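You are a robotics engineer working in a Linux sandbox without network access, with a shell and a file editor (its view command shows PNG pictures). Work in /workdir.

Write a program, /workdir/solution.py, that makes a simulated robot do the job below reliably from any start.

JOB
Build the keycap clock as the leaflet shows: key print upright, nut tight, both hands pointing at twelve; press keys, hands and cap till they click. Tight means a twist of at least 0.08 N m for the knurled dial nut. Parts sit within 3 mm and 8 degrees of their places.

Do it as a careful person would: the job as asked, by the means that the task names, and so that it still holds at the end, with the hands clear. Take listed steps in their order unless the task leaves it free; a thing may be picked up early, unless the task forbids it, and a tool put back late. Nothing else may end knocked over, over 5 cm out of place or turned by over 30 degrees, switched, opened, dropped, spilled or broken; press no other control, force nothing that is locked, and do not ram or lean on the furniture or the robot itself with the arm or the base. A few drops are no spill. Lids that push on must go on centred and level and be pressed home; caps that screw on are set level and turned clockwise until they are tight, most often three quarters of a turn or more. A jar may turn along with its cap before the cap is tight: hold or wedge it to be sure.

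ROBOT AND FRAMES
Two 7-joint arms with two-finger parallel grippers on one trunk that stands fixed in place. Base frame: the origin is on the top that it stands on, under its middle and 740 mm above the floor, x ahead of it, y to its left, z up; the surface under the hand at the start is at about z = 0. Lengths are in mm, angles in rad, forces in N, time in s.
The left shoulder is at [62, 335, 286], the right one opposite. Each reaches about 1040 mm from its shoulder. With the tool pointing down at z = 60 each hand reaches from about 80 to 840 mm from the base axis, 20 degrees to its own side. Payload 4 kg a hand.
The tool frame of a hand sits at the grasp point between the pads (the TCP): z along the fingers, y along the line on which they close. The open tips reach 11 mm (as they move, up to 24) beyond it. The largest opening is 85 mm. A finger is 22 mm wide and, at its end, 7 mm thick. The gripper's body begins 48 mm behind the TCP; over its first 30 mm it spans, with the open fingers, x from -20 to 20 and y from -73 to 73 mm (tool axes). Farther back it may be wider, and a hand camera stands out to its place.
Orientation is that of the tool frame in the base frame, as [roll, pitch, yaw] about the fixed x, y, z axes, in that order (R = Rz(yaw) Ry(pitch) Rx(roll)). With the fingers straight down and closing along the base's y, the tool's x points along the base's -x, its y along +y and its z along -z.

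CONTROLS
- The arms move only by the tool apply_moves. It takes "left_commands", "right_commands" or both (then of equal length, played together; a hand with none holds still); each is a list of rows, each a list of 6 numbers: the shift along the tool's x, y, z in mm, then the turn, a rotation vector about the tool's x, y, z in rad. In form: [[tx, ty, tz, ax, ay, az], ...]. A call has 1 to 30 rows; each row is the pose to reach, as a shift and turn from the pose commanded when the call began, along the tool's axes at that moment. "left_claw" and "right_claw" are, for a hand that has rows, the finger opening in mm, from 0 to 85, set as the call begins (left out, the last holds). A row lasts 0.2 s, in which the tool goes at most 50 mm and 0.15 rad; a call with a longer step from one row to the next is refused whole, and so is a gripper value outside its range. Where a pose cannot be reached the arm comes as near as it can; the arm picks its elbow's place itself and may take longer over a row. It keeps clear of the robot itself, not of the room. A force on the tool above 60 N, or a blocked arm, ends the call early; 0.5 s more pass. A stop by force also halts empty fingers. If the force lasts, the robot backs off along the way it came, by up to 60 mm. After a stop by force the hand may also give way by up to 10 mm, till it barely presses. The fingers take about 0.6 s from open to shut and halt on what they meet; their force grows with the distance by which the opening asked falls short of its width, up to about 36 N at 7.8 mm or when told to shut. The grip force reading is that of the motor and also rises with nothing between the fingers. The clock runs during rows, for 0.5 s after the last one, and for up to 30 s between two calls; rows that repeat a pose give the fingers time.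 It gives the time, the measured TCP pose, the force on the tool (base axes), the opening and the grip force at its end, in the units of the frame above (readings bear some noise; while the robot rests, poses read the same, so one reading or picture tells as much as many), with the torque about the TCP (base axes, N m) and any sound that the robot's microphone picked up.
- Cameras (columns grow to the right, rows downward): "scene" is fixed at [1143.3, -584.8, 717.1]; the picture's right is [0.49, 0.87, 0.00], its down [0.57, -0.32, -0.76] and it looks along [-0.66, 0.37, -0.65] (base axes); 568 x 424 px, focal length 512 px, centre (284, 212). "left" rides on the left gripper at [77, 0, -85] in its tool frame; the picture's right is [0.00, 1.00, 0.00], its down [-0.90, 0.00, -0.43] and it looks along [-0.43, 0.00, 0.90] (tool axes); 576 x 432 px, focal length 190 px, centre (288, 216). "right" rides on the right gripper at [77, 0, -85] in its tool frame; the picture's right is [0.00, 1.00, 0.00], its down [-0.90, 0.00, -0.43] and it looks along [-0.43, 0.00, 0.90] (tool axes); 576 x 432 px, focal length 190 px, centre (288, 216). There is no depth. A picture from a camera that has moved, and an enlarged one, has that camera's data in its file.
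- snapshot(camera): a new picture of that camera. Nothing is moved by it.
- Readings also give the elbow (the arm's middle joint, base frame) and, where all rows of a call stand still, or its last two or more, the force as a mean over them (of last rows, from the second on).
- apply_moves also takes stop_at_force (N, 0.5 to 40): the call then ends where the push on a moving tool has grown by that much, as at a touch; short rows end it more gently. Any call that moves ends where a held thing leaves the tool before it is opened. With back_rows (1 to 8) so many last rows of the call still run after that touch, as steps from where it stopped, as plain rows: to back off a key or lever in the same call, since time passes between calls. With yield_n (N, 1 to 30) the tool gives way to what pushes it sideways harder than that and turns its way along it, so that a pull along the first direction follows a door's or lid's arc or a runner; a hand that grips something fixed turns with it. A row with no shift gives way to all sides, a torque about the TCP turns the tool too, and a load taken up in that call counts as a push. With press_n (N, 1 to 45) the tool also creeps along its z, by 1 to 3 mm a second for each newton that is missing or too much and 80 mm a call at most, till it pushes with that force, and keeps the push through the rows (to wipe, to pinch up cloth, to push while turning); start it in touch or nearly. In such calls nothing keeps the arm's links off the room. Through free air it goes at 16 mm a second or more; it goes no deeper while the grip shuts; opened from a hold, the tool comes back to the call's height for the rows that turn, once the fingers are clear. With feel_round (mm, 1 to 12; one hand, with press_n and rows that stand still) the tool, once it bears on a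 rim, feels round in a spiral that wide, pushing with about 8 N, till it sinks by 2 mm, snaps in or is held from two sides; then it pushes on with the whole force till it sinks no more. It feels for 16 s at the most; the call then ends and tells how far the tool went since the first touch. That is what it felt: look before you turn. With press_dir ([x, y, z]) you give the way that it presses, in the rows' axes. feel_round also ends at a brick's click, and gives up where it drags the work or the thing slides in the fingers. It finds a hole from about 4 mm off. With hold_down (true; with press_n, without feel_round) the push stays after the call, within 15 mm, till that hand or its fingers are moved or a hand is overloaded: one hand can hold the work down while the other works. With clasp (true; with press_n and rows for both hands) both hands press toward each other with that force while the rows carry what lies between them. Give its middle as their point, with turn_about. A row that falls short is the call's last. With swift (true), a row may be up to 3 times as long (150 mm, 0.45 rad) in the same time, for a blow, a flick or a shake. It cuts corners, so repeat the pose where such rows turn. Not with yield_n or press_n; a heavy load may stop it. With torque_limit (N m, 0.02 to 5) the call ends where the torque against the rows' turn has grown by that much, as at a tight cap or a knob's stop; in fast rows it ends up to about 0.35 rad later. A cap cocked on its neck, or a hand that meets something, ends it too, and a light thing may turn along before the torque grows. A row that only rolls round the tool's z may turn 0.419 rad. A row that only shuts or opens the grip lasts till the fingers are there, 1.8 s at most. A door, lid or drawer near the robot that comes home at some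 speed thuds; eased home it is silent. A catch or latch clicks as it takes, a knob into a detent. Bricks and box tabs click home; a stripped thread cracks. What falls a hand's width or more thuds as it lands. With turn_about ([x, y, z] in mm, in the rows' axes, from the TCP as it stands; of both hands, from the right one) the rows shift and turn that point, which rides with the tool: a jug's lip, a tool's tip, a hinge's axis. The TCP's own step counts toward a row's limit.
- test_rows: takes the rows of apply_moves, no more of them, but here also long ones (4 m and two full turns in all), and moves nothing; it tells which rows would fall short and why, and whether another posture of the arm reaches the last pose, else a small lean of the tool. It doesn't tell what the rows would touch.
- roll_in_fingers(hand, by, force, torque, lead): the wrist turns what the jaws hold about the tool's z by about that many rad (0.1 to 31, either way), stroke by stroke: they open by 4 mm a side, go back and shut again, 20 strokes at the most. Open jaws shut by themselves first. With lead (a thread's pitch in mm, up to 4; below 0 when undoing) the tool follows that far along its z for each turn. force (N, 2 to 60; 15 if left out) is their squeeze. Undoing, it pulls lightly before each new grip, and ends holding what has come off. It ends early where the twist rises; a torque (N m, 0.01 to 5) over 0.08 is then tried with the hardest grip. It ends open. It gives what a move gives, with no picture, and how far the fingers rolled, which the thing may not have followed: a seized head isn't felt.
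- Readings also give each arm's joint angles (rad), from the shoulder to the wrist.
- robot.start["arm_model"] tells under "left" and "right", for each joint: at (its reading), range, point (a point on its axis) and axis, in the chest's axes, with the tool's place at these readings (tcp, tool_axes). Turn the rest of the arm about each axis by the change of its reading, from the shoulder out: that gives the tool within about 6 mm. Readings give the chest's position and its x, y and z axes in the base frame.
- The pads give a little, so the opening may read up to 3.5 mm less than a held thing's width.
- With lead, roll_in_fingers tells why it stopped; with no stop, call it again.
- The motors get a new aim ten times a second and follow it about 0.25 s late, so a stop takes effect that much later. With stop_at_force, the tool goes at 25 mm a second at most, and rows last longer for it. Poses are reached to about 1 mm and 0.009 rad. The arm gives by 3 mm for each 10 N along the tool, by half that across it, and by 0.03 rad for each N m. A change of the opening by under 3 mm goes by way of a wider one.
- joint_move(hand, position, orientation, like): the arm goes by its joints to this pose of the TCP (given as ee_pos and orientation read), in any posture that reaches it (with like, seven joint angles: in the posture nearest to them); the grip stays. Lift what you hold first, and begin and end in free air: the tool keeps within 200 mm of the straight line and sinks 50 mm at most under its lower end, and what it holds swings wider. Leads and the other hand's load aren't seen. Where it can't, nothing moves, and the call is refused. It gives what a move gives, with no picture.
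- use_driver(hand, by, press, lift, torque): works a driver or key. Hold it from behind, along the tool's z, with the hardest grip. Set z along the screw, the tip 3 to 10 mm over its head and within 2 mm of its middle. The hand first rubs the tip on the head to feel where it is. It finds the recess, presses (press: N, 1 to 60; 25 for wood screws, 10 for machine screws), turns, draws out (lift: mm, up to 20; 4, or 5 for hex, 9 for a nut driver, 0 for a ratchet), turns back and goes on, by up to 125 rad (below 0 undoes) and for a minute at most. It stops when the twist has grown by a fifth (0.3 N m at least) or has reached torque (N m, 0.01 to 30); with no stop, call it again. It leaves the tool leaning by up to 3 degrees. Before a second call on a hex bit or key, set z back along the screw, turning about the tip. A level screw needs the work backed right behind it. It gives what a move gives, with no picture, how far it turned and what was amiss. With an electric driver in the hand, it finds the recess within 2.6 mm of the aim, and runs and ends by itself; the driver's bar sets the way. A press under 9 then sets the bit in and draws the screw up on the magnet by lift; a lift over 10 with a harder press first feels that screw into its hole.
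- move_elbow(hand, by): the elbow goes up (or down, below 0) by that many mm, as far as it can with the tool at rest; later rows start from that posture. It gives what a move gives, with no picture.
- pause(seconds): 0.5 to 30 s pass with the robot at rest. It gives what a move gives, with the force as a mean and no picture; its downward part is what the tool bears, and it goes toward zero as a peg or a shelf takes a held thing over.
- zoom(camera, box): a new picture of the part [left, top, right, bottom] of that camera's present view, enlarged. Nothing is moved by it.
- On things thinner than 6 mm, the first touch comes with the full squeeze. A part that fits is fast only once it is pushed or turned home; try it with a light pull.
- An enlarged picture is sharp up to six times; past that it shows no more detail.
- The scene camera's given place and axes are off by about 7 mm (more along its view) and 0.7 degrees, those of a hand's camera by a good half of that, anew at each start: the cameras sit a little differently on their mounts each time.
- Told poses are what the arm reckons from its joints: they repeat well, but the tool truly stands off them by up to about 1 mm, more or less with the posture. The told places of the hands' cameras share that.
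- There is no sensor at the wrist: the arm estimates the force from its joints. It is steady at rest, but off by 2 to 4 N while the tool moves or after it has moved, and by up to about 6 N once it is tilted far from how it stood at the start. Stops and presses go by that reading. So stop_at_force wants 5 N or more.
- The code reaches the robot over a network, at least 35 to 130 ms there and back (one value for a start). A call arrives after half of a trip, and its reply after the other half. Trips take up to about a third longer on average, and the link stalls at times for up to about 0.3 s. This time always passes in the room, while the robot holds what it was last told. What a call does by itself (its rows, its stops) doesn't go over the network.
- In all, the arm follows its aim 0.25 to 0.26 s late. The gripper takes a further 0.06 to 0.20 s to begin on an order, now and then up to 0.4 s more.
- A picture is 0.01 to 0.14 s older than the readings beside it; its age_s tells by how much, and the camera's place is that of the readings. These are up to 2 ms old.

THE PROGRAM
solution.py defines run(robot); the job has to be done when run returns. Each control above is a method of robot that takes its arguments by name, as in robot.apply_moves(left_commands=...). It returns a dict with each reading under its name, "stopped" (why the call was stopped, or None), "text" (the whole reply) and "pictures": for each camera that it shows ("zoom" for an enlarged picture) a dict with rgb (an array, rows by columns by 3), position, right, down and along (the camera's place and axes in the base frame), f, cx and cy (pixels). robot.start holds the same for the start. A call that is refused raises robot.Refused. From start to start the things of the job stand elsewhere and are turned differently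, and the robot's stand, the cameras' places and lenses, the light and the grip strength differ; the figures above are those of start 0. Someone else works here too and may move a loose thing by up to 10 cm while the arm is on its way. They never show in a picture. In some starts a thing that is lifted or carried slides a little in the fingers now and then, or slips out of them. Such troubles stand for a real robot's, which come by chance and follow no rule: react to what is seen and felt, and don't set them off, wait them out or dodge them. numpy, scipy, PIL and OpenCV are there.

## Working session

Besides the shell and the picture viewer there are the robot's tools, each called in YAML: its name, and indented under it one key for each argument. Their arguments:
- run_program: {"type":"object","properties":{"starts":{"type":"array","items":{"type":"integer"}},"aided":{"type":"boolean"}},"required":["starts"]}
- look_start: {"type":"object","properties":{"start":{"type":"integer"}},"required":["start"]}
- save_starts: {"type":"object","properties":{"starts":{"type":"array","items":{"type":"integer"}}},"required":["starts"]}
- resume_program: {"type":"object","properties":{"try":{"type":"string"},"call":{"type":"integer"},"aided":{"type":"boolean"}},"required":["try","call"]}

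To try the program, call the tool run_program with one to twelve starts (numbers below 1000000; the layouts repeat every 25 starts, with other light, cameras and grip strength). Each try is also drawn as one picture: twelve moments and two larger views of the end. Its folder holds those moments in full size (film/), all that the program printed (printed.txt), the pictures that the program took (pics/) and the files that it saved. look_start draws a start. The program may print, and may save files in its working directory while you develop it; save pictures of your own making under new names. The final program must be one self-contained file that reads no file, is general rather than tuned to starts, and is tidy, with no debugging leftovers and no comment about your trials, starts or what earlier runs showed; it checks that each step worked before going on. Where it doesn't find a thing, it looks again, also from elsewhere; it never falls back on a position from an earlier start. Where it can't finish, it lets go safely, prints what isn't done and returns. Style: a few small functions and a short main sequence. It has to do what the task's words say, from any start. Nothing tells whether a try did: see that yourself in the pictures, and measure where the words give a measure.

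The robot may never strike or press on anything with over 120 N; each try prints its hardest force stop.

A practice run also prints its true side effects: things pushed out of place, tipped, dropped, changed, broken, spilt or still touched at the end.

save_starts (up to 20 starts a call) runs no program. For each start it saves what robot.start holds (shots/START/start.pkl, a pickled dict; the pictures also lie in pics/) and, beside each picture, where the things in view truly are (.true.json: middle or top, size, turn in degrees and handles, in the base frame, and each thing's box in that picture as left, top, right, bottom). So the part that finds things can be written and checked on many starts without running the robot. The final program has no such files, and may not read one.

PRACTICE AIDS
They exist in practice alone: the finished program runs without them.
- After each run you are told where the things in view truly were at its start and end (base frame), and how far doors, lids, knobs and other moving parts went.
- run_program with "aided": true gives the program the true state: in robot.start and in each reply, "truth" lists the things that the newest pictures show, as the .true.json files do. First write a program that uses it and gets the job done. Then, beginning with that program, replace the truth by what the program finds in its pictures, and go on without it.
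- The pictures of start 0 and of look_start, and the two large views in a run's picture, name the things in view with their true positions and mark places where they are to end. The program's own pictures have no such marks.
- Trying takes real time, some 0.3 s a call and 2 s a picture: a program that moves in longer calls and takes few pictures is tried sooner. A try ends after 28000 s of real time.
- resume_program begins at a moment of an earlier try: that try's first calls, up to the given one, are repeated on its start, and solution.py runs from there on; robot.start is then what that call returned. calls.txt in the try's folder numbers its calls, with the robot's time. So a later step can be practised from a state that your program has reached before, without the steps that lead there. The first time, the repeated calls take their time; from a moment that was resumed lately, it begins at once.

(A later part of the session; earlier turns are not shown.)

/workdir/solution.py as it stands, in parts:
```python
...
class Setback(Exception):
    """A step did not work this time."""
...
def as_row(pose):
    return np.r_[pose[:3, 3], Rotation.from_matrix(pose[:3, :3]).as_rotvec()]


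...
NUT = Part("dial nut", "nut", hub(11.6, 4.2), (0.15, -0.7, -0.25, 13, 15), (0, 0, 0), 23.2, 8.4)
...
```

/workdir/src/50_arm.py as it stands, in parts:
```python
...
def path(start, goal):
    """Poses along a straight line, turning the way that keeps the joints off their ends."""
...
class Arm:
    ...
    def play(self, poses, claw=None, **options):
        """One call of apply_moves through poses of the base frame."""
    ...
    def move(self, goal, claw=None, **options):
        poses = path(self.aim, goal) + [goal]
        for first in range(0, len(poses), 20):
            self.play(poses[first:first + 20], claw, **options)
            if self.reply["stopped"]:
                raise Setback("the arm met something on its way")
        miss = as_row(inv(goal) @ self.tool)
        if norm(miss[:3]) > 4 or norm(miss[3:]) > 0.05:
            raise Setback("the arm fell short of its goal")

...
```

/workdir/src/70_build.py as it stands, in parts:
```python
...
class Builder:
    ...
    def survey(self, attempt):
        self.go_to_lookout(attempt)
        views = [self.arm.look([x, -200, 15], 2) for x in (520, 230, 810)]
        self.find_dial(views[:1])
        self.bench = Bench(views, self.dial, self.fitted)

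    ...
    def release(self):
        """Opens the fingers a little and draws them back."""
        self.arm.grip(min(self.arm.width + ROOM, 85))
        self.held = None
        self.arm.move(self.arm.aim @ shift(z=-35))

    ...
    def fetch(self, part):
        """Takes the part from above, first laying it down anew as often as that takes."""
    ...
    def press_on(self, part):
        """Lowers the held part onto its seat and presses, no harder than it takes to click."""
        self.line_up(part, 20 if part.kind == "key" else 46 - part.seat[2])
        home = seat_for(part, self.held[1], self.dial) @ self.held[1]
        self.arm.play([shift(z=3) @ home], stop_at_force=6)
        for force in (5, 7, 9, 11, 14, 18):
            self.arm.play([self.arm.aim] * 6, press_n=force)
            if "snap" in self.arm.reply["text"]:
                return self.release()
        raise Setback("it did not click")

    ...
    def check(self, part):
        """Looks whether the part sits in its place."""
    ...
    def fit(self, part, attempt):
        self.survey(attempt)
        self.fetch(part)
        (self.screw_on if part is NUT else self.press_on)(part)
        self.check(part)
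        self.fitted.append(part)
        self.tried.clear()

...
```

```bash
cd /workdir && sed -n 8,62p runs/014_start3/log.txt | sed 's/ q \[[^]]*\]//' | cut -c1-230; grep SETB runs/014_start3/log.txt | cut -c1-200
```

```text
  23 #13   calibrate ((-,-,-,-,-),35) -> ([-2.8 -4.8 -7.2 | yaw 0.0 tilt 0.0],[529.8 -150.3 33.7 | yaw 2.4 tilt 0.0])
  23 #13   calibrate_camera (-,0) -> None
  25 #14     . apply 2 {} t 30.3 [522.7, -124.4, 139.6] F [0.6, -0.4, -0.5] w 85.1  
  27 #15     . apply 20 {'right_claw': 85.0} t 35.0 [520.6, -163.3, 324.7] F [0.1, 1.4, -1.6] w 85.1  
  28 #16     . apply 7 {'right_claw': 85.0} t 37.0 [519.9, -174.9, 380.1] F [0.4, 0.2, -2.6] w 85.1  
  29 #17     . joint 0 {} t 38.1 [519.7, -175.4, 380.5] F [1.2, 1.0, -1.2] w 85.1  
  30 #20    fit find_dial [529.8 -150.4 33.7 | yaw 2.4 tilt 0.0] 0.96 d [-0.09 -0.09  0.    0.    0.   -0.  ] ([530.0, -141.0, 38.0], 2.0, 0)
  30 #20   find_dial (-,(-)) -> None
  31 #20   survey (-,0) -> None
  31 #20   likeliest_place (-,key F1) -> [ 701.89 -194.04   15.68]
  32 #21     . apply 10 {'right_claw': 30.0} t 41.9 [701.9, -194.5, 100.3] F [-0.3, 0.1, 0.5] w 30.4  
  35 #23     . apply 20 {'right_claw': 30.0} t 46.7 [701.7, -194.0, 100.6] F [0.1, 1.2, -0.3] w 30.4  
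  36 #24     . apply 3 {'right_claw': 30.0} t 48.0 [702.1, -193.8, 101.0] F [1.0, -0.6, 0.3] w 30.4  
  37 #25   search_pose (key F1,[ 701.89 -194.04   15.68],(-,-)) -> ([703.0 -194.0 9.7 | yaw 122.4 tilt 0.2],0.97)
  37 #25   inspect (-,key F1,[ 701.89 -194.04   15.68]) -> [703.0 -194.0 9.7 | yaw 32.4 tilt 0.0]
  37 #25   choose_grip (key F1,[703.0 -194.0 9.7 | yaw 32.4 tilt 0.0],[529.8 -150.4 33.7 | yaw 2.4 tilt 0.0],-) -> [0.0 -0.0 25.5 | yaw -90.0 tilt 180.0]
  40 #26     . apply 20 {'right_claw': 30.0} t 54.0 [703.0, -193.9, 62.6] F [-0.3, -0.2, -0.4] w 30.4  
  40 #27     . apply 1 {'right_claw': 30.0} t 54.8 [702.8, -193.9, 63.5] F [-0.3, 0.0, -1.0] w 30.4  
  41 #28    fit pick [703.3 -194.1 9.7 | yaw 0.0 tilt 0.0] 0.89 d [ 0.26 -0.1   0.    0.    0.    0.  ] ([703.0, -195.0, 16.0], 33.0, 0)
  41 #29     . apply 2 {'stop_at_force': 12} t 56.9 [702.9, -194.1, 34.9] F [1.2, 0.8, -1.5] w 30.4  
  42 #30     . apply 1 {'right_claw': 0.0} t 58.0 [702.9, -194.1, 35.0] F [1.5, 1.1, -1.7] w 16.8  
  42 #30   pick (-,key F1,[703.0 -194.0 9.7 | yaw 32.4 tilt 0.0],[0.0 -0.0 25.5 | yaw -90.0 tilt 180.0]) -> None
  42 #30   fetch (-,key F1) -> None
  43 #31     . apply 3 {} t 59.2 [703.3, -194.1, 75.9] F [1.3, 0.0, -1.0] w 16.8  
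  45 #32     . apply 7 {} t 61.3 [566.8, -79.6, 79.3] F [-0.1, 0.4, 0.0] w 16.8  
  46 #34    fit find_dial [529.8 -150.5 33.7 | yaw 2.4 tilt 0.0] 0.86 d [ 0.06 -0.05  0.    0.    0.    0.  ] ([530.0, -141.0, 38.0], 2.0, 0)
  46 #34   find_dial (-,(-,-)) -> None
  46 #34    fit line_up [566.7 -78.0 52.0 | yaw 2.5 tilt 1.9] 0.73 d [-0.1   1.67 -1.75 -0.01 -0.02  0.  ] ([567.0, -80.0, 60.0], 2.0, 3)
  47 #35     . apply 2 {} t 62.7 [567.2, -79.8, 79.2] F [0.1, 0.4, -0.1] w 16.8  
  47 #35   line_up (-,key F1,20) -> None
  48 #36     . apply 1 {'stop_at_force': 6} t 64.0 [566.9, -79.3, 61.8] F [-0.2, 1.5, 0.6] w 16.8  
  51 #37     . apply 6 {'press_n': 5} t 65.9 [567.3, -79.6, 59.9] F [-0.7, 1.0, 4.1] w 16.8  
  55 #38     . apply 6 {'press_n': 7} t 67.7 [567.4, -79.4, 59.6] F [-2.3, -0.4, 7.5] w 16.8  
  59 #39     . apply 6 {'press_n': 9} t 69.5 [567.1, -79.7, 58.9] F [-3.2, -2.7, 9.2] w 16.8  TEXT ['heard: snap']
  61 #40     . apply 1 {'right_claw': 28.8} t 71.0 [566.9, -79.7, 58.8] F [0.2, -0.4, -1.8] w 29.2  
  62 #41     . apply 2 {} t 72.0 [567.2, -79.7, 88.8] F [0.1, 1.8, -1.0] w 29.2  
  62 #41 SETBACK in release (-) the arm fell short of its goal
  62 #41   let_go (-) -> None
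  62 #42     . apply 3 {} t 73.3 [566.4, -79.3, 139.3] F [0.4, 0.9, -1.3] w 29.2  
  64 #43     . apply 9 {'right_claw': 85.0} t 75.7 [449.0, -215.3, 359.7] F [1.6, 0.5, -2.0] w 85.1  
  64 #44     . joint 0 {} t 77.1 [450.4, -215.1, 360.7] F [-0.4, 2.1, -1.6] w 85.1  
  66 #47    fit find_dial [529.7 -150.6 33.7 | yaw 2.4 tilt 0.0] 0.92 d [-0.09 -0.1   0.    0.    0.    0.  ] ([530.0, -141.0, 38.0], 2.0, 0)
  66 #47   find_dial (-,(-)) -> None
  66 #47   survey (-,1) -> None
  66 #47   likeliest_place (-,key F1) -> [ 297.84 -325.6    15.68]
  68 #48     . apply 9 {'right_claw': 30.0} t 80.5 [301.3, -325.1, 100.5] F [3.0, 0.4, 0.2] w 29.7  
  71 #50     . apply 20 {'right_claw': 30.0} t 85.3 [302.6, -325.6, 100.6] F [-0.2, 1.4, 0.7] w 29.7  
  72 #51     . apply 3 {'right_claw': 30.0} t 86.5 [302.3, -325.7, 100.7] F [1.1, -0.8, -1.9] w 29.7  
  73 #52   search_pose (key F1,[ 297.84 -325.6    15.68],(-,-)) -> ([297.4 -325.6 9.3 | yaw 20.3 tilt 0.5],0.82)
  73 #52 SETBACK in inspect (-,key F1,[ 297.84 -325.6    15.68]) the print is not the expected one
  73 #52   let_go (-) -> None
  74 #53     . apply 3 {} t 88.5 [301.9, -325.9, 139.8] F [0.2, 0.8, -2.0] w 29.7  
  77 #54     . apply 20 {'right_claw': 85.0} t 93.2 [541.6, -233.2, 323.3] F [-1.1, 0.3, -1.5] w 85.1  
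  78 #55     . apply 5 {'right_claw': 85.0} t 94.8 [590.0, -214.1, 359.8] F [-0.1, 1.2, -1.5] w 85.1  
  78 #56     . joint 0 {} t 96.2 [590.2, -214.7, 359.5] F [1.5, 0.2, -2.5] w 85.1  
  62 #41 SETBACK in release (-) the arm fell short of its goal
  73 #52 SETBACK in inspect (-,key F1,[ 297.84 -325.6    15.68]) the print is not the expected one
  87 #64 SETBACK in inspect (-,key F1,[387.88 -94.94  15.68]) it was not found
 101 #76 SETBACK in inspect (-,key F1,[ 825.75 -327.81    6.  ]) the print is not the expected one
 114 #88 SETBACK in inspect (-,key F1,[ 257.05 -197.42   15.68]) the print is not the expected one
 155 #116 SETBACK in release (-) the arm fell short of its goal
 166 #127 SETBACK in inspect (-,key F1,[ 226.96 -267.42   15.68]) the print is not the expected one
 180 #139 SETBACK in inspect (-,key F1,[ 868.19 -195.81   15.68]) the print is not the expected one
```

```bash
cd /workdir && sed -n '/#109/,/#118/p' runs/014_start3/log.txt | grep apply | sed 's/ q \[[^]]*\]//' | cut -c1-200; python3 - <<'E'
s=open('src/50_arm.py').read()
s=s.replace('''        miss = as_row(inv(goal) @ self.tool)
''','''        if norm((goal - self.tool)[:3, 3]) > 1.5:
            self.play(path(self.aim, goal)[:3], claw, **options)
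        miss = as_row(inv(goal) @ self.tool)
''')
open('src/50_arm.py','w').write(s)
s=open('src/70_build.py').read()
s=s.replace('''        for force in (5, 7, 9, 11, 14, 18):
            self.arm.play([self.arm.aim] * 6, press_n=force)
            if "snap" in self.arm.reply["text"]:
                return self.release()
        raise Setback("it did not click")''','''        forces = [5, 7, 9, 11, 14, 18]
        while "snap" not in self.arm.reply["text"]:
            if not forces:
                raise Setback("it did not click")
            self.arm.play([self.arm.aim] * 6, press_n=forces.pop(0))''')
s=s.replace('''> 0.04:
                return self.release()''','''> 0.04:
                return''')
s=s.replace('''        self.survey(attempt)
        self.fetch(part)
        (self.screw_on if part is NUT else self.press_on)(part)
        self.check(part)
        self.fitted.append(part)
        self.tried.clear()''','''        if part in self.fitted:
            return
        self.survey(attempt)
        self.fetch(part)
        (self.screw_on if part is NUT else self.press_on)(part)
        self.fitted.append(part)
        self.tried.clear()
        self.release()
        self.check(part)''')
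open('src/70_build.py','w').write(s)
E
cat src/*.py dev/harness.py > solution.py
```

```text
 141 #110     . apply 2 {} t 179.6 [566.9, -78.8, 79.2] F [-0.7, 0.1, -1.5] w 16.3  
 143 #111     . apply 1 {'stop_at_force': 6} t 180.9 [567.1, -78.7, 61.9] F [-0.4, 0.3, 0.2] w 16.3  
 146 #112     . apply 6 {'press_n': 5} t 182.8 [567.8, -78.3, 61.0] F [-2.3, -0.6, 4.8] w 16.3  
 149 #113     . apply 6 {'press_n': 7} t 184.7 [567.8, -78.1, 60.8] F [-2.1, -0.9, 6.0] w 16.3  
 153 #114     . apply 6 {'press_n': 9} t 186.5 [567.4, -78.6, 60.0] F [-2.5, -0.4, 8.5] w 16.3  TEXT ['heard: snap']
 155 #115     . apply 1 {'right_claw': 28.3} t 188.3 [567.2, -78.6, 59.9] F [0.5, 1.5, -2.0] w 28.8  
 155 #116     . apply 2 {} t 189.4 [567.2, -77.8, 88.8] F [-0.4, 0.0, -1.4] w 28.8  
 156 #117     . apply 3 {} t 190.6 [567.0, -78.5, 139.9] F [1.1, 0.7, -1.7] w 28.8  
 157 #118     . apply 8 {'right_claw': 85.0} t 192.8 [520.8, -175.6, 380.0] F [0.0, 0.9, -0.9] w 85.1  
```

run_program:
  starts: [0,2,3,6,8,11]
  aided: true

```text
start 0: the program ran to its end; ended at 564 s after 361 calls; force stops 0; side effects: none; picture: runs/015_start0/film.png
truly, at the start (base frame, mm): round clock dial middle [526.0, -135.0, 38.0], turned 2.0 degrees; function keycap middle [707.0, -159.0, 16.0], turned -38.0 degrees; function keycap middle [322.0, -296.0, 16.0], turned 172.0 degrees; function keycap middle [823.0, -278.0, 16.0], turned 52.0 degrees; function keycap middle [164.0, -198.0, 16.0], turned -52.0 degrees; function keycap middle [371.0, -262.0, 16.0], turned -13.0 degrees; function keycap middle [770.0, -181.0, 16.0], turned 133.0 degrees; function keycap middle [324.0, -149.0, 16.0], turned 19.0 degrees; function keycap middle [831.0, -201.0, 16.0], turned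 -88.0 degrees; function keycap middle [674.0, -299.0, 16.0], turned -9.0 degrees; function keycap middle [402.0, -215.0, 16.0], turned 54.0 degrees; function keycap middle [750.0, -246.0, 16.0], turned 4.0 degrees; function keycap middle [160.0, -257.0, 16.0], turned -153.0 degrees; knurled dial nut middle [367.0, -46.0, 14.0], turned 125.0 degrees; hour hand middle [294.0, -68.0, 13.0], turned 24.0 degrees; minute hand middle [678.0, -52.0, 13.0], turned 178.0 degrees
truly, at the end (base frame, mm): round clock dial middle [526.0, -135.0, 38.0], turned 2.0 degrees; function keycap middle [563.0, -74.0, 40.0], turned 2.0 degrees; function keycap middle [594.0, -102.0, 40.0], turned 3.0 degrees; function keycap middle [585.0, -279.0, 16.0], turned 89.0 degrees; function keycap middle [164.0, -198.0, 16.0], turned -52.0 degrees; function keycap middle [371.0, -261.0, 16.0], turned -13.0 degrees; function keycap middle [770.0, -181.0, 16.0], turned 133.0 degrees; function keycap middle [324.0, -149.0, 16.0], turned 19.0 degrees; function keycap middle [831.0, -201.0, 16.0], turned -88.0 degrees; function keycap middle [675.0, -299.0, 16.0], turned -9.0 degrees; function keycap middle [402.0, -215.0, 16.0], turned 54.0 degrees; function keycap middle [750.0, -246.0, 16.0], turned 4.0 degrees; function keycap middle [160.0, -257.0, 16.0], turned -153.0 degrees; knurled dial nut middle [367.0, -46.0, 14.0], turned 125.0 degrees; hour hand middle [294.0, -68.0, 13.0], turned 24.0 degrees; minute hand middle [678.0, -52.0, 13.0], turned 178.0 degrees
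Not done: key F3, key F4, key F5, key F6, key F7, key F8, key F9, key F10, key F11, key F12, dial nut, hour hand, minute hand, cap (the print is not the expected one).

start 2: the program ran to its end; ended at 893 s after 641 calls; force stops 0; side effects: none; picture: runs/015_start2/film.png
truly, at the start (base frame, mm): round clock dial middle [520.0, -140.0, 38.0], turned 0.0 degrees; function keycap middle [709.0, -131.0, 16.0], turned -176.0 degrees; function keycap middle [299.0, -276.0, 16.0], turned -6.0 degrees; function keycap middle [767.0, -239.0, 16.0], turned 112.0 degrees; function keycap middle [209.0, -178.0, 16.0], turned -72.0 degrees; function keycap middle [364.0, -314.0, 16.0], turned -36.0 degrees; function keycap middle [750.0, -128.0, 16.0], turned 179.0 degrees; function keycap middle [272.0, -194.0, 16.0], turned -5.0 degrees; function keycap middle [818.0, -167.0, 16.0], turned -84.0 degrees; function keycap middle [677.0, -288.0, 16.0], turned 151.0 degrees; function keycap middle [358.0, -134.0, 16.0], turned 77.0 degrees; function keycap middle [730.0, -235.0, 16.0], turned -54.0 degrees; function keycap middle [261.0, -362.0, 7.0], turned -140.0 degrees; knurled dial nut middle [321.0, -53.0, 14.0], turned -25.0 degrees; hour hand middle [263.0, -61.0, 13.0], turned -64.0 degrees; minute hand middle [732.0, -52.0, 13.0], turned -32.0 degrees
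truly, at the end (base frame, mm): round clock dial middle [419.0, -104.0, 38.0], turned 143.0 degrees; function keycap middle [351.0, -128.0, 40.0], turned 144.0 degrees; function keycap middle [345.0, -87.0, 40.0], turned 143.0 degrees; function keycap middle [360.0, -49.0, 40.0], turned 143.0 degrees; function keycap middle [393.0, -23.0, 40.0], turned 144.0 degrees; function keycap middle [434.0, -17.0, 40.0], turned 144.0 degrees; function keycap middle [472.0, -32.0, 40.0], turned 143.0 degrees; function keycap middle [498.0, -65.0, 40.0], turned 143.0 degrees; function keycap middle [489.0, -144.0, 40.0], turned 144.0 degrees; function keycap middle [456.0, -170.0, 40.0], turned 143.0 degrees; function keycap middle [415.0, -176.0, 40.0], turned 144.0 degrees; function keycap middle [377.0, -160.0, 40.0], turned 143.0 degrees; knurled dial nut middle [425.0, -96.0, 44.0], turned -38.0 degrees; hour hand middle [263.0, -61.0, 13.0], turned -64.0 degrees; minute hand middle [733.0, -52.0, 13.0], turned -32.0 degrees; centre cap middle [861.0, -81.0, 15.0], turned -75.0 degrees
Not done: dial nut, hour hand, minute hand, cap (it was not found).

start 3: the program ran to its end; ended at 352 s after 217 calls; force stops 0; side effects: none; picture: runs/015_start3/film.png
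truly, at the start (base frame, mm): round clock dial middle [530.0, -141.0, 38.0], turned 2.0 degrees; function keycap middle [703.0, -195.0, 16.0], turned 33.0 degrees; function keycap middle [298.0, -326.0, 16.0], turned -70.0 degrees; function keycap middle [824.0, -329.0, 10.0], turned -88.0 degrees; function keycap middle [203.0, -234.0, 16.0], turned 3.0 degrees; function keycap middle [368.0, -356.0, 8.0], turned -152.0 degrees; function keycap middle [772.0, -213.0, 16.0], turned 144.0 degrees; function keycap middle [257.0, -198.0, 16.0], turned 118.0 degrees; function keycap middle [875.0, -195.0, 16.0], turned -150.0 degrees; function keycap middle [759.0, -352.0, 7.0], turned -47.0 degrees; function keycap middle [393.0, -177.0, 16.0], turned 142.0 degrees; function keycap middle [755.0, -252.0, 16.0], turned 4.0 degrees; function keycap middle [227.0, -268.0, 16.0], turned -8.0 degrees; knurled dial nut middle [389.0, -96.0, 14.0], turned 156.0 degrees; hour hand middle [292.0, -66.0, 13.0], turned 121.0 degrees; minute hand middle [747.0, -81.0, 13.0], turned -28.0 degrees
truly, at the end (base frame, mm): round clock dial middle [530.0, -141.0, 38.0], turned 2.0 degrees; function keycap middle [568.0, -80.0, 40.0], turned 2.0 degrees; function keycap middle [598.0, -108.0, 40.0], turned 2.0 degrees; function keycap middle [824.0, -329.0, 10.0], turned -88.0 degrees; function keycap middle [203.0, -234.0, 16.0], turned 3.0 degrees; function keycap middle [368.0, -356.0, 8.0], turned -152.0 degrees; function keycap middle [772.0, -213.0, 16.0], turned 144.0 degrees; function keycap middle [257.0, -198.0, 16.0], turned 118.0 degrees; function keycap middle [875.0, -195.0, 16.0], turned -150.0 degrees; function keycap middle [672.0, -273.0, 16.0], turned -108.0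 degrees; function keycap middle [393.0, -177.0, 16.0], turned 142.0 degrees; function keycap middle [755.0, -252.0, 16.0], turned 4.0 degrees; function keycap middle [227.0, -268.0, 16.0], turned -8.0 degrees; knurled dial nut middle [389.0, -96.0, 14.0], turned 156.0 degrees; hour hand middle [292.0, -66.0, 13.0], turned 121.0 degrees; minute hand middle [747.0, -81.0, 13.0], turned -28.0 degrees
Not done: key F3, key F4, key F5, key F6, key F7, key F8, key F9, key F10, key F11, key F12, dial nut, hour hand, minute hand, cap (the print is not the expected one).

start 6: the program ran to its end; ended at 553 s after 372 calls; force stops 0; side effects: none; picture: runs/015_start6/film.png
truly, at the start (base frame, mm): round clock dial middle [527.0, -131.0, 38.0], turned -174.0 degrees; function keycap middle [664.0, -194.0, 16.0], turned 5.0 degrees; function keycap middle [276.0, -229.0, 16.0], turned -85.0 degrees; function keycap middle [807.0, -228.0, 16.0], turned 83.0 degrees; function keycap middle [248.0, -169.0, 16.0], turned 14.0 degrees; function keycap middle [357.0, -247.0, 16.0], turned -22.0 degrees; function keycap middle [760.0, -209.0, 16.0], turned 126.0 degrees; function keycap middle [318.0, -190.0, 16.0], turned -108.0 degrees; function keycap middle [798.0, -184.0, 16.0], turned 26.0 degrees; function keycap middle [668.0, -344.0, 7.0], turned 91.0 degrees; function keycap middle [368.0, -170.0, 16.0], turned -10.0 degrees; function keycap middle [757.0, -325.0, 12.0], turned -39.0 degrees; function keycap middle [224.0, -341.0, 7.0], turned -90.0 degrees; knurled dial nut middle [370.0, -121.0, 14.0], turned -175.0 degrees; hour hand middle [279.0, -71.0, 13.0], turned -1.0 degrees; minute hand middle [711.0, -143.0, 13.0], turned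 -75.0 degrees
truly, at the end (base frame, mm): round clock dial middle [528.0, -130.0, 38.0], turned -175.0 degrees; function keycap middle [494.0, -193.0, 40.0], turned -175.0 degrees; function keycap middle [462.0, -166.0, 40.0], turned -175.0 degrees; function keycap middle [447.0, -127.0, 40.0], turned -175.0 degrees; function keycap middle [454.0, -87.0, 40.0], turned -175.0 degrees; function keycap middle [481.0, -55.0, 40.0], turned -175.0 degrees; function keycap middle [410.0, -34.0, 16.0], turned -45.0 degrees; function keycap middle [378.0, -234.0, 16.0], turned -111.0 degrees; function keycap middle [799.0, -184.0, 16.0], turned 26.0 degrees; function keycap middle [668.0, -344.0, 7.0], turned 91.0 degrees; function keycap middle [368.0, -170.0, 16.0], turned -10.0 degrees; function keycap middle [224.0, -341.0, 7.0], turned -90.0 degrees; knurled dial nut middle [370.0, -121.0, 14.0], turned -175.0 degrees; hour hand middle [279.0, -71.0, 13.0], turned -1.0 degrees; minute hand middle [711.0, -142.0, 13.0], turned -75.0 degrees; centre cap middle [892.0, -137.0, 15.0], turned -134.0 degrees
Not done: key F6, key F7, key F8, key F9, key F10, key F11, key F12, dial nut, hour hand, minute hand, cap (it was not found).

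start 8: the program ran to its end; ended at 468 s after 302 calls; force stops 0; side effects: none; picture: runs/015_start8/film.png
truly, at the start (base frame, mm): round clock dial middle [520.0, -140.0, 38.0], turned 0.0 degrees; function keycap middle [703.0, -216.0, 16.0], turned -129.0 degrees; function keycap middle [290.0, -319.0, 16.0], turned 8.0 degrees; function keycap middle [826.0, -287.0, 16.0], turned 37.0 degrees; function keycap middle [233.0, -247.0, 16.0], turned 151.0 degrees; function keycap middle [327.0, -307.0, 16.0], turned 165.0 degrees; function keycap middle [740.0, -190.0, 16.0], turned 8.0 degrees; function keycap middle [270.0, -231.0, 16.0], turned -54.0 degrees; function keycap middle [856.0, -231.0, 16.0], turned -77.0 degrees; function keycap middle [679.0, -350.0, 8.0], turned 116.0 degrees; function keycap middle [384.0, -210.0, 16.0], turned -71.0 degrees; function keycap middle [750.0, -268.0, 16.0], turned 146.0 degrees; function keycap middle [222.0, -329.0, 16.0], turned -129.0 degrees; knurled dial nut middle [352.0, -135.0, 14.0], turned -58.0 degrees; hour hand middle [244.0, -117.0, 13.0], turned -100.0 degrees; minute hand middle [750.0, -129.0, 13.0], turned -8.0 degrees
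truly, at the end (base frame, mm): round clock dial middle [521.0, -140.0, 38.0], turned 0.0 degrees; function keycap middle [590.0, -110.0, 40.0], turned 0.0 degrees; function keycap middle [650.0, -219.0, 16.0], turned 106.0 degrees; function keycap middle [327.0, -307.0, 16.0], turned 165.0 degrees; function keycap middle [270.0, -231.0, 16.0], turned -54.0 degrees; function keycap middle [678.0, -281.0, 16.0], turned -78.0 degrees; function keycap middle [384.0, -210.0, 16.0], turned -71.0 degrees; function keycap middle [750.0, -268.0, 16.0], turned 146.0 degrees; function keycap middle [222.0, -329.0, 16.0], turned -129.0 degrees; knurled dial nut middle [352.0, -135.0, 14.0], turned -58.0 degrees; hour hand middle [244.0, -117.0, 13.0], turned -100.0 degrees; minute hand middle [750.0, -129.0, 13.0], turned -8.0 degrees; centre cap middle [843.0, -96.0, 15.0], turned -136.0 degrees; keycap clock leaflet middle [628.0, 156.0, 133.0], turned -15.0 degrees
Not done: key F4, key F5, key F6, key F7, key F8, key F9, key F10, key F11, key F12, dial nut, hour hand, minute hand, cap (it was not found).

start 11: the program ran to its end; ended at 1012 s after 723 calls; force stops 0; side effects: none; picture: runs/015_start11/film.png
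truly, at the start (base frame, mm): round clock dial middle [525.0, -138.0, 38.0], turned -1.0 degrees; function keycap middle [704.0, -205.0, 16.0], turned 79.0 degrees; function keycap middle [300.0, -337.0, 8.0], turned -164.0 degrees; function keycap middle [829.0, -276.0, 16.0], turned 158.0 degrees; function keycap middle [269.0, -217.0, 16.0], turned -155.0 degrees; function keycap middle [389.0, -315.0, 16.0], turned 10.0 degrees; function keycap middle [738.0, -133.0, 16.0], turned -52.0 degrees; function keycap middle [305.0, -184.0, 16.0], turned 2.0 degrees; function keycap middle [864.0, -193.0, 16.0], turned -176.0 degrees; function keycap middle [663.0, -275.0, 16.0], turned -82.0 degrees; function keycap middle [352.0, -197.0, 16.0], turned -109.0 degrees; function keycap middle [744.0, -261.0, 16.0], turned 1.0 degrees; function keycap middle [189.0, -346.0, 7.0], turned -21.0 degrees; knurled dial nut middle [356.0, -95.0, 14.0], turned -1.0 degrees; hour hand middle [219.0, -98.0, 13.0], turned 92.0 degrees; minute hand middle [741.0, -77.0, 13.0], turned -116.0 degrees
truly, at the end (base frame, mm): round clock dial middle [410.0, -58.0, 38.0], turned 139.0 degrees; function keycap middle [341.0, -77.0, 40.0], turned 139.0 degrees; function keycap middle [337.0, -36.0, 40.0], turned 139.0 degrees; function keycap middle [355.0, 1.0, 40.0], turned 139.0 degrees; function keycap middle [390.0, 25.0, 40.0], turned 139.0 degrees; function keycap middle [431.0, 28.0, 40.0], turned 139.0 degrees; function keycap middle [468.0, 10.0, 40.0], turned 139.0 degrees; function keycap middle [492.0, -25.0, 40.0], turned 139.0 degrees; function keycap middle [495.0, -66.0, 40.0], turned 139.0 degrees; function keycap middle [477.0, -103.0, 40.0], turned 139.0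 degrees; function keycap middle [443.0, -126.0, 40.0], turned 139.0 degrees; function keycap middle [401.0, -130.0, 40.0], turned 139.0 degrees; function keycap middle [364.0, -112.0, 40.0], turned 139.0 degrees; knurled dial nut middle [416.0, -51.0, 44.0], turned -22.0 degrees; hour hand middle [220.0, -98.0, 13.0], turned 92.0 degrees; minute hand middle [741.0, -77.0, 13.0], turned -116.0 degrees
Not done: dial nut, hour hand, minute hand, cap (the dial is not in sight).
```

```bash
cd /workdir && cat > lg <<'E'
#!/bin/bash
# lg RUN START FROM TO [q]  : log lines by call number
awk -v a=$3 -v b=$4 '{n=substr($2,2)+0} n>=a&&n<=b' runs/$1_start$2/log.txt | grep -v -E "\) -> None$" | if [ -z "$5" ]; then sed 's/ q \[[^]]*\]//'; else cat; fi | sed -E "s/^ *[0-9]+ //; s/ +/ /g; s/'right_claw': /c/; s/'stop_at_force': /sf/; s/'press_n': /p/; s/\. apply //; s/\(-,/(/" | cut -c1-${W:-210}
E
chmod +x lg; for s in 0 2 3 6 8 11; do echo "== $s"; grep SETB runs/015_start$s/log.txt | sed -E 's/^ *[0-9]+ //; s/ +/ /g; s/SETBACK in //' | cut -c1-170 | head -7; done
```

```text
== 0
#75 press_on (-,key F2) it did not click
#111 press_on (-,key F2) it did not click
#130 inspect (-,key F2,[369.04 -47.46 14.37]) it was not found
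#206 line_up (-,key F3,20) it could not be lined up
#240 line_up (-,key F3,20) it could not be lined up
#257 inspect (-,key F3,[ 608. -142.28 38.87]) it was not found
#286 line_up (-,key F3,20) it could not be lined up
== 2
#64 find_dial (-,(-,-)) the dial is not in sight
#496 find_dial (-,(-)) the dial is not in sight
#501 set_down (-) the arm fell short of its goal
#516 inspect (-,dial nut,[ 999.67 -330.47 6. ]) it was not found
#536 find_dial (-,(-,-)) the dial is not in sight
#539 set_down (-) the arm fell short of its goal
#561 find_dial (-,(-,-)) the dial is not in sight
== 3
#100 choose_grip (key F3,[823.4 -324.8 4.0 | yaw -87.8 tilt 31.6],[529.9 -150.2 33.4 | yaw 2.2 tilt 0.0],-) there is no room to grip it
#112 choose_grip (key F3,[823.6 -324.8 4.2 | yaw -87.8 tilt 31.6],[530.0 -150.6 33.4 | yaw 2.3 tilt 0.0],-) there is no room to grip it
#124 inspect (-,key F3,[ 203.2 -233.28 15.4 ]) the print is not the expected one
#136 choose_grip (key F3,[823.4 -324.7 4.4 | yaw -88.5 tilt 31.7],[529.8 -150.5 33.4 | yaw 2.2 tilt 0.0],-) there is no room to grip it
#148 inspect (-,key F3,[ 609.82 -147.61 39.9 ]) it was not found
#160 inspect (-,key F3,[ 203.19 -233.27 15.4 ]) the print is not the expected one
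#205 inspect (-,key F3,[ 677. -281. 15.4]) the print is not the expected one
== 6
#155 line_up (-,key F4,20) the arm met something on its way
#169 inspect (-,key F4,[ 999.99 -358.38 6. ]) it was not found
#252 find_dial (-,(-,-)) the dial is not in sight
#271 inspect (-,key F6,[ 999.39 -352.38 6. ]) it was not found
#292 find_dial (-,(-,-)) the dial is not in sight
#319 find_dial (-,(-,-)) the dial is not in sight
#336 inspect (-,key F6,[1000.07 -359.41 6. ]) it was not found
== 8
#173 find_dial (-,(-,-)) the dial is not in sight
#197 find_dial (-,(-,-)) the dial is not in sight
#213 inspect (-,key F4,[ 384.35 -211.49 15.4 ]) the print is not the expected one
#233 find_dial (-,(-,-)) the dial is not in sight
#250 inspect (-,key F4,[1000.19 -355.98 6. ]) it was not found
#277 inspect (-,key F4,[ 678. -286. 15.4]) the print is not the expected one
#289 inspect (-,key F4,[ 676.72 -280.62 15.4 ]) the print is not the expected one
== 11
#112 set_down (-) the arm met something on its way
#127 pick (-,key F3,[809.0 -254.8 9.3 | yaw 171.0 tilt 0.0],[0.6 -0.0 27.2 | yaw 180.0 tilt 170.0]) it is no longer where it was seen
#405 press_on (-,key F10) it did not click
#545 find_dial (-,(-)) the dial is not in sight
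#551 set_down (-) the arm fell short of its goal
#573 find_dial (-,(-,-)) the dial is not in sight
#576 set_down (-) the arm fell short of its goal
```

```bash
cd /workdir && wc -l src/*.py dev/harness.py && cat src/00_head.py src/10_geom.py src/20_parts.py src/30_view.py
```

```text
   25 src/00_head.py
   51 src/10_geom.py
   88 src/20_parts.py
   95 src/30_view.py
   62 src/40_find.py
   44 src/42_pose.py
   33 src/44_print.py
  108 src/46_map.py
  120 src/50_arm.py
   92 src/60_grasp.py
  245 src/70_build.py
   54 dev/harness.py
 1017 total
"""Builds the keycap clock with the right arm, guided by its hand camera.

Lengths are in mm, angles in rad. A pose is a 4 x 4 matrix in the base frame. The frame of a part
sits under its middle, with z up and y toward twelve o'clock.
"""
from contextlib import suppress
from dataclasses import dataclass
from functools import cache
from itertools import product
from operator import itemgetter

import cv2
import numpy as np
from numpy.lib.stride_tricks import sliding_window_view
from numpy.linalg import inv, norm
from scipy import ndimage
from scipy.optimize import least_squares
from scipy.spatial import ConvexHull
from scipy.spatial.transform import Rotation


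class Setback(Exception):
    """A step did not work this time."""


# ---------------------------------------------------------------- geometry

UP = np.array([0.0, 0.0, 1.0])


def shift(x=0.0, y=0.0, z=0.0):
    pose = np.eye(4)
    pose[:3, 3] = x, y, z
    return pose


def turn(x=0.0, y=0.0, z=0.0):
    pose = np.eye(4)
    pose[:3, :3] = cv2.Rodrigues(np.array([x, y, z], float))[0]
    return pose


def step(row):
    """The pose for six numbers: a shift and a rotation vector."""
    return shift(*row[:3]) @ turn(*row[3:])


def as_row(pose):
    return np.r_[pose[:3, 3], Rotation.from_matrix(pose[:3, :3]).as_rotvec()]


def moved(pose, points):
    return points @ pose[:3, :3].T + pose[:3, 3]


def heading(vector):
    return np.arctan2(vector[1], vector[0])


def tilt(pose):
    return np.arccos(np.clip(pose[2, 2], -1, 1))


def pointing_down(position, yaw):
    return shift(*position) @ turn(z=yaw) @ turn(x=np.pi)


def ring(radius, z=0.0, count=32):
    angles = np.arange(count) * 2 * np.pi / count
    return np.c_[radius * np.cos(angles), radius * np.sin(angles), np.full(count, z)]


def square(half, z):
    return np.array([[half, half, z], [-half, half, z], [-half, -half, z], [half, -half, z]], float)



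# ---------------------------------------------------------------- shapes of the kit

def edge(a, b, normals):
    """A row for each mm of an edge: the point, the edge's direction, the normals of its two faces."""
    count = int(norm(b - a) + 0.9)
    return [[a + (i + 0.5) / count * (b - a), (b - a) / count, *normals] for i in range(count)]


def solid(*layers):
    """The edges of the convex solid around some layers of corners."""
    hull, rows = ConvexHull(np.concatenate(layers)), []
    for (face, corner), other in np.ndenumerate(hull.neighbors):
        normals = hull.equations[[face, other], :3]
        if face < other and normals[0] @ normals[1] < 0.999:
            rows += edge(*hull.points[np.delete(hull.simplices[face], corner)], normals)
    return np.array(rows)


def outline(corners, facing=1):
    """The edges of a level figure that shows from above (1) or from below (-1)."""
    normals = [[0, 0, facing], [0, 0, 0]]
    return np.concatenate([edge(a, b, normals) for a, b in zip(corners, np.roll(corners, 1, 0))])


def reframed(shape, pose):
    return shape @ pose[:3, :3].T + np.r_[[pose[:3, 3]], np.zeros((3, 3))]


def hub(radius, bore):
    return np.r_[solid(ring(radius), ring(radius, 8.4)), outline(ring(bore, 8.4))]


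def clock_hand(radius, bore, root, belly, length):
    half = np.array([[root, radius, 1.2], [belly, 0.69 * length, 1.2], [0, length, 1.2]])
    sides = [edge(*side[i:i + 2], [UP, -UP]) for side in (half, half * [-1, 1, 1]) for i in (0, 1)]
    return np.concatenate([hub(radius, bore)] + sides)


@dataclass(eq=False)
class Part:
    name: str
    kind: str
    shape: np.ndarray
    looks: tuple  # from afar: its tones against the board, half width and reach
    seat: tuple  # its place in the dial's frame
    width: float
    height: float

    def middle(self, pose):
        return moved(pose, UP * self.height / 2)


def keycap(hour, colour):
    seat = (80 * np.sin(hour * np.pi / 6), 80 * np.cos(hour * np.pi / 6), 0)
    shape = np.r_[solid(square(8.95, 0), square(6.6, 13)), outline(square(7, 0), -1)]
    return Part(f"key F{hour}", "key", shape, (*colour, 9.5, 14), seat, 18, 13)


KEY_COLOURS = {
    "orange": (0.46, -0.48, -0.4), "yellow": (0.06, -0.89, -0.35), "green": (-0.57, -0.41, -0.8),
    "teal": (-0.75, 0.09, -0.55), "blue": (-0.26, 0.49, -0.4), "purple": (0.19, 0.54, -0.55),
    "pink": (0.32, 0.24, -0.1), "brown": (0.21, -0.15, -0.9), "black": (-0.06, 0.09, -0.9),
    "grey": (-0.09, 0.1, -0.05), "white": (-0.08, 0.08, 0.3), "red": (0.78, 0.02, -0.6)}
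KEYS = [keycap(hour, colour) for hour, colour in enumerate(KEY_COLOURS.values(), 1)]
NUT = Part("dial nut", "nut", hub(11.6, 4.2), (0.15, -0.7, -0.25, 13, 15), (0, 0, 0), 23.2, 8.4)
HOUR_HAND = Part("hour hand", "hand", clock_hand(9, 3.2, 3.3, 5.1, 46),
                 (-0.06, 0.1, -0.9, 8, 38), (0, 0, 10.2), 18, 8.4)
MINUTE_HAND = Part("minute hand", "hand", clock_hand(7.5, 2.2, 3, 3.5, 66),
                   (0.84, 0.03, -0.4, 8, 57), (0, 0, 19.2), 15, 8.4)
CAP = Part("cap", "cap", solid(ring(6.55), ring(6.55, 9), ring(3.5, 10.2), [[0, 0, 10.7]]),
           (-0.06, 0.1, -0.85, 5.5, 9.5), (0, 0, 28.2), 13, 10)
PARTS = KEYS + [NUT, HOUR_HAND, MINUTE_HAND, CAP]  # in the leaflet's order

FACE_RADIUS, DIAL_THICKNESS = 96.0, 24.0
TWELVE_MARK = np.array([[-6.5, 50.8, 0], [6.5, 50.8, 0], [0, 63.1, 0]])
FACE = np.r_[outline(ring(FACE_RADIUS, count=120))[::2], outline(TWELVE_MARK)]
STUB = solid(square(5.5, 0), square(5.5, 4.5))
THREAD = 6  # its length, and the nut's turns on it
SPINDLE = np.r_[ring(4), ring(2, 33.5)]
HANGER = square(13, -DIAL_THICKNESS) + [0, 108, 3]


def fixtures(fitted):
    """Points around each thing that stands on the dial's face."""
    stubs = [STUB[:, 0] + key.seat for key in KEYS if key not in fitted]
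    return stubs + [part.shape[:, 0] + part.seat for part in fitted] + [SPINDLE]

# ---------------------------------------------------------------- pictures

class View:
    """A picture with the pose and lens of its camera."""

    def __init__(self, picture, mount_error=np.eye(4)):
        told = shift(*picture["position"])
        axes = np.array([picture["right"], picture["down"], picture["along"]]).T
        told[:3, :3] = Rotation.from_matrix(axes).as_matrix()
        self.pose = told @ mount_error
        self.eye = self.pose[:3, 3]
        self.rgb = np.asarray(picture["rgb"], np.uint8)
        self.focal, self.centre = picture["f"], np.array([picture["cx"], picture["cy"]]) - 0.5

    def project(self, points):
        local = (points - self.eye) @ self.pose[:3, :3]
        return local[..., :2] / np.maximum(local[..., 2:], 1) * self.focal + self.centre

    def covers(self, pixels, border=0):
        return ((pixels >= border) & (pixels <= np.array(self.rgb.shape[1::-1]) - 1 - border)).all(-1)

    def colours(self, points):
        """The colours seen at a two-dimensional array of points."""
        return sample(self.rgb, self.project(points))


def sample(image, pixels):
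    return cv2.remap(image, pixels.astype(np.float32), None, cv2.INTER_LINEAR,
                     borderMode=cv2.BORDER_REPLICATE)


def grid(xs, ys, z):
    return np.stack(np.meshgrid(xs, ys, [z]), -1)[:, :, 0].astype(float)


def tones(rgb):
    """Redness, blueness and brightness on a log scale, so that light only adds an offset."""
    red, green, blue = np.moveaxis(np.log(np.asarray(rgb, np.float32) + 15), -1, 0)
    return np.stack([red - green, blue - green, (red + green + blue) / 3], -1)


def disc(diameter):
    return cv2.getStructuringElement(cv2.MORPH_ELLIPSE, (int(diameter) | 1,) * 2)


def visible_edges(shape, pose, view):
    """The points on a shape's edges that show in the view, their pixels and their normals there."""
    eye = moved(inv(pose), view.eye)
    first, second = (((eye - shape[:, 0]) * shape[:, i]).sum(1) > 0 for i in (2, 3))
    sharp = (shape[:, 2] * shape[:, 3]).sum(1) < 0.7
    shape = shape[(first != second) | (first & sharp)]
    pixels = view.project(moved(pose, shape[:, 0]))
    along = view.project(moved(pose, shape[:, 0] + shape[:, 1])) - pixels
    return shape[:, 0], pixels, along[:, ::-1] * [1, -1] / (norm(along, axis=1, keepdims=True) + 1e-9)


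def match_edges(shape, pose, view, reach):
    """For each point on a shape's edges: the sharpest step in colour across it, within reach."""
    points, pixels, normals = visible_edges(shape, pose, view)
    offsets = np.arange(-reach - 1, reach + 1.01, 0.25)
    across = pixels[:, None] + normals[:, None] * offsets[:, None]
    sideways = (normals[:, ::-1] * [1, -1])[:, None]
    image = np.sqrt(view.rgb.astype(np.float32))
    profile = np.mean([sample(image, across + k * sideways) for k in range(-3, 4)], axis=0)
    steps = norm(profile[:, 8:] - profile[:, :-8], axis=2)
    offsets = offsets[4:-4]
    best = (steps * (1 - 0.4 * (offsets / reach) ** 4)).argmax(1)
    weights = np.clip(steps.max(1) / 0.5 - 0.3, 0, 1) * view.covers(pixels, 3)
    return points, normals, pixels + normals * offsets[best, None], weights


def edge_misses(pose, view, match):
    points, normals, found, _ = match
    return ((view.project(moved(pose, points)) - found) * normals).sum(1)


def fit_edges(shape, pose, views, reaches=(6, 3, 2), free=range(6)):
    """Moves a shape onto the edges in the views. Gives its pose and the share of edges that fit."""
    def varied(change):
        row = np.zeros(6)
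        row[list(free)] = change
        return pose @ step(row * [1, 1, 1, 0.05, 0.05, 0.05])

    def residuals(change):
        trial = varied(change)
        return np.concatenate([0.3 * change] + [m[3] * edge_misses(trial, v, m) for v, m in pairs])

    for reach in reaches:
        pairs = [(view, match_edges(shape, pose, view, reach)) for view in views]
        pose = varied(least_squares(residuals, np.zeros(len(free)), loss="cauchy",
                                    f_scale=reach / 3, ftol=1e-4).x)
    pairs = [(view, match_edges(shape, pose, view, 5)) for view in views]
    fits = [(m[3] * (abs(edge_misses(pose, v, m)) < 1.8))[v.covers(m[2])] for v, m in pairs]
    return pose, np.concatenate(fits + [np.zeros(5)]).mean()
```

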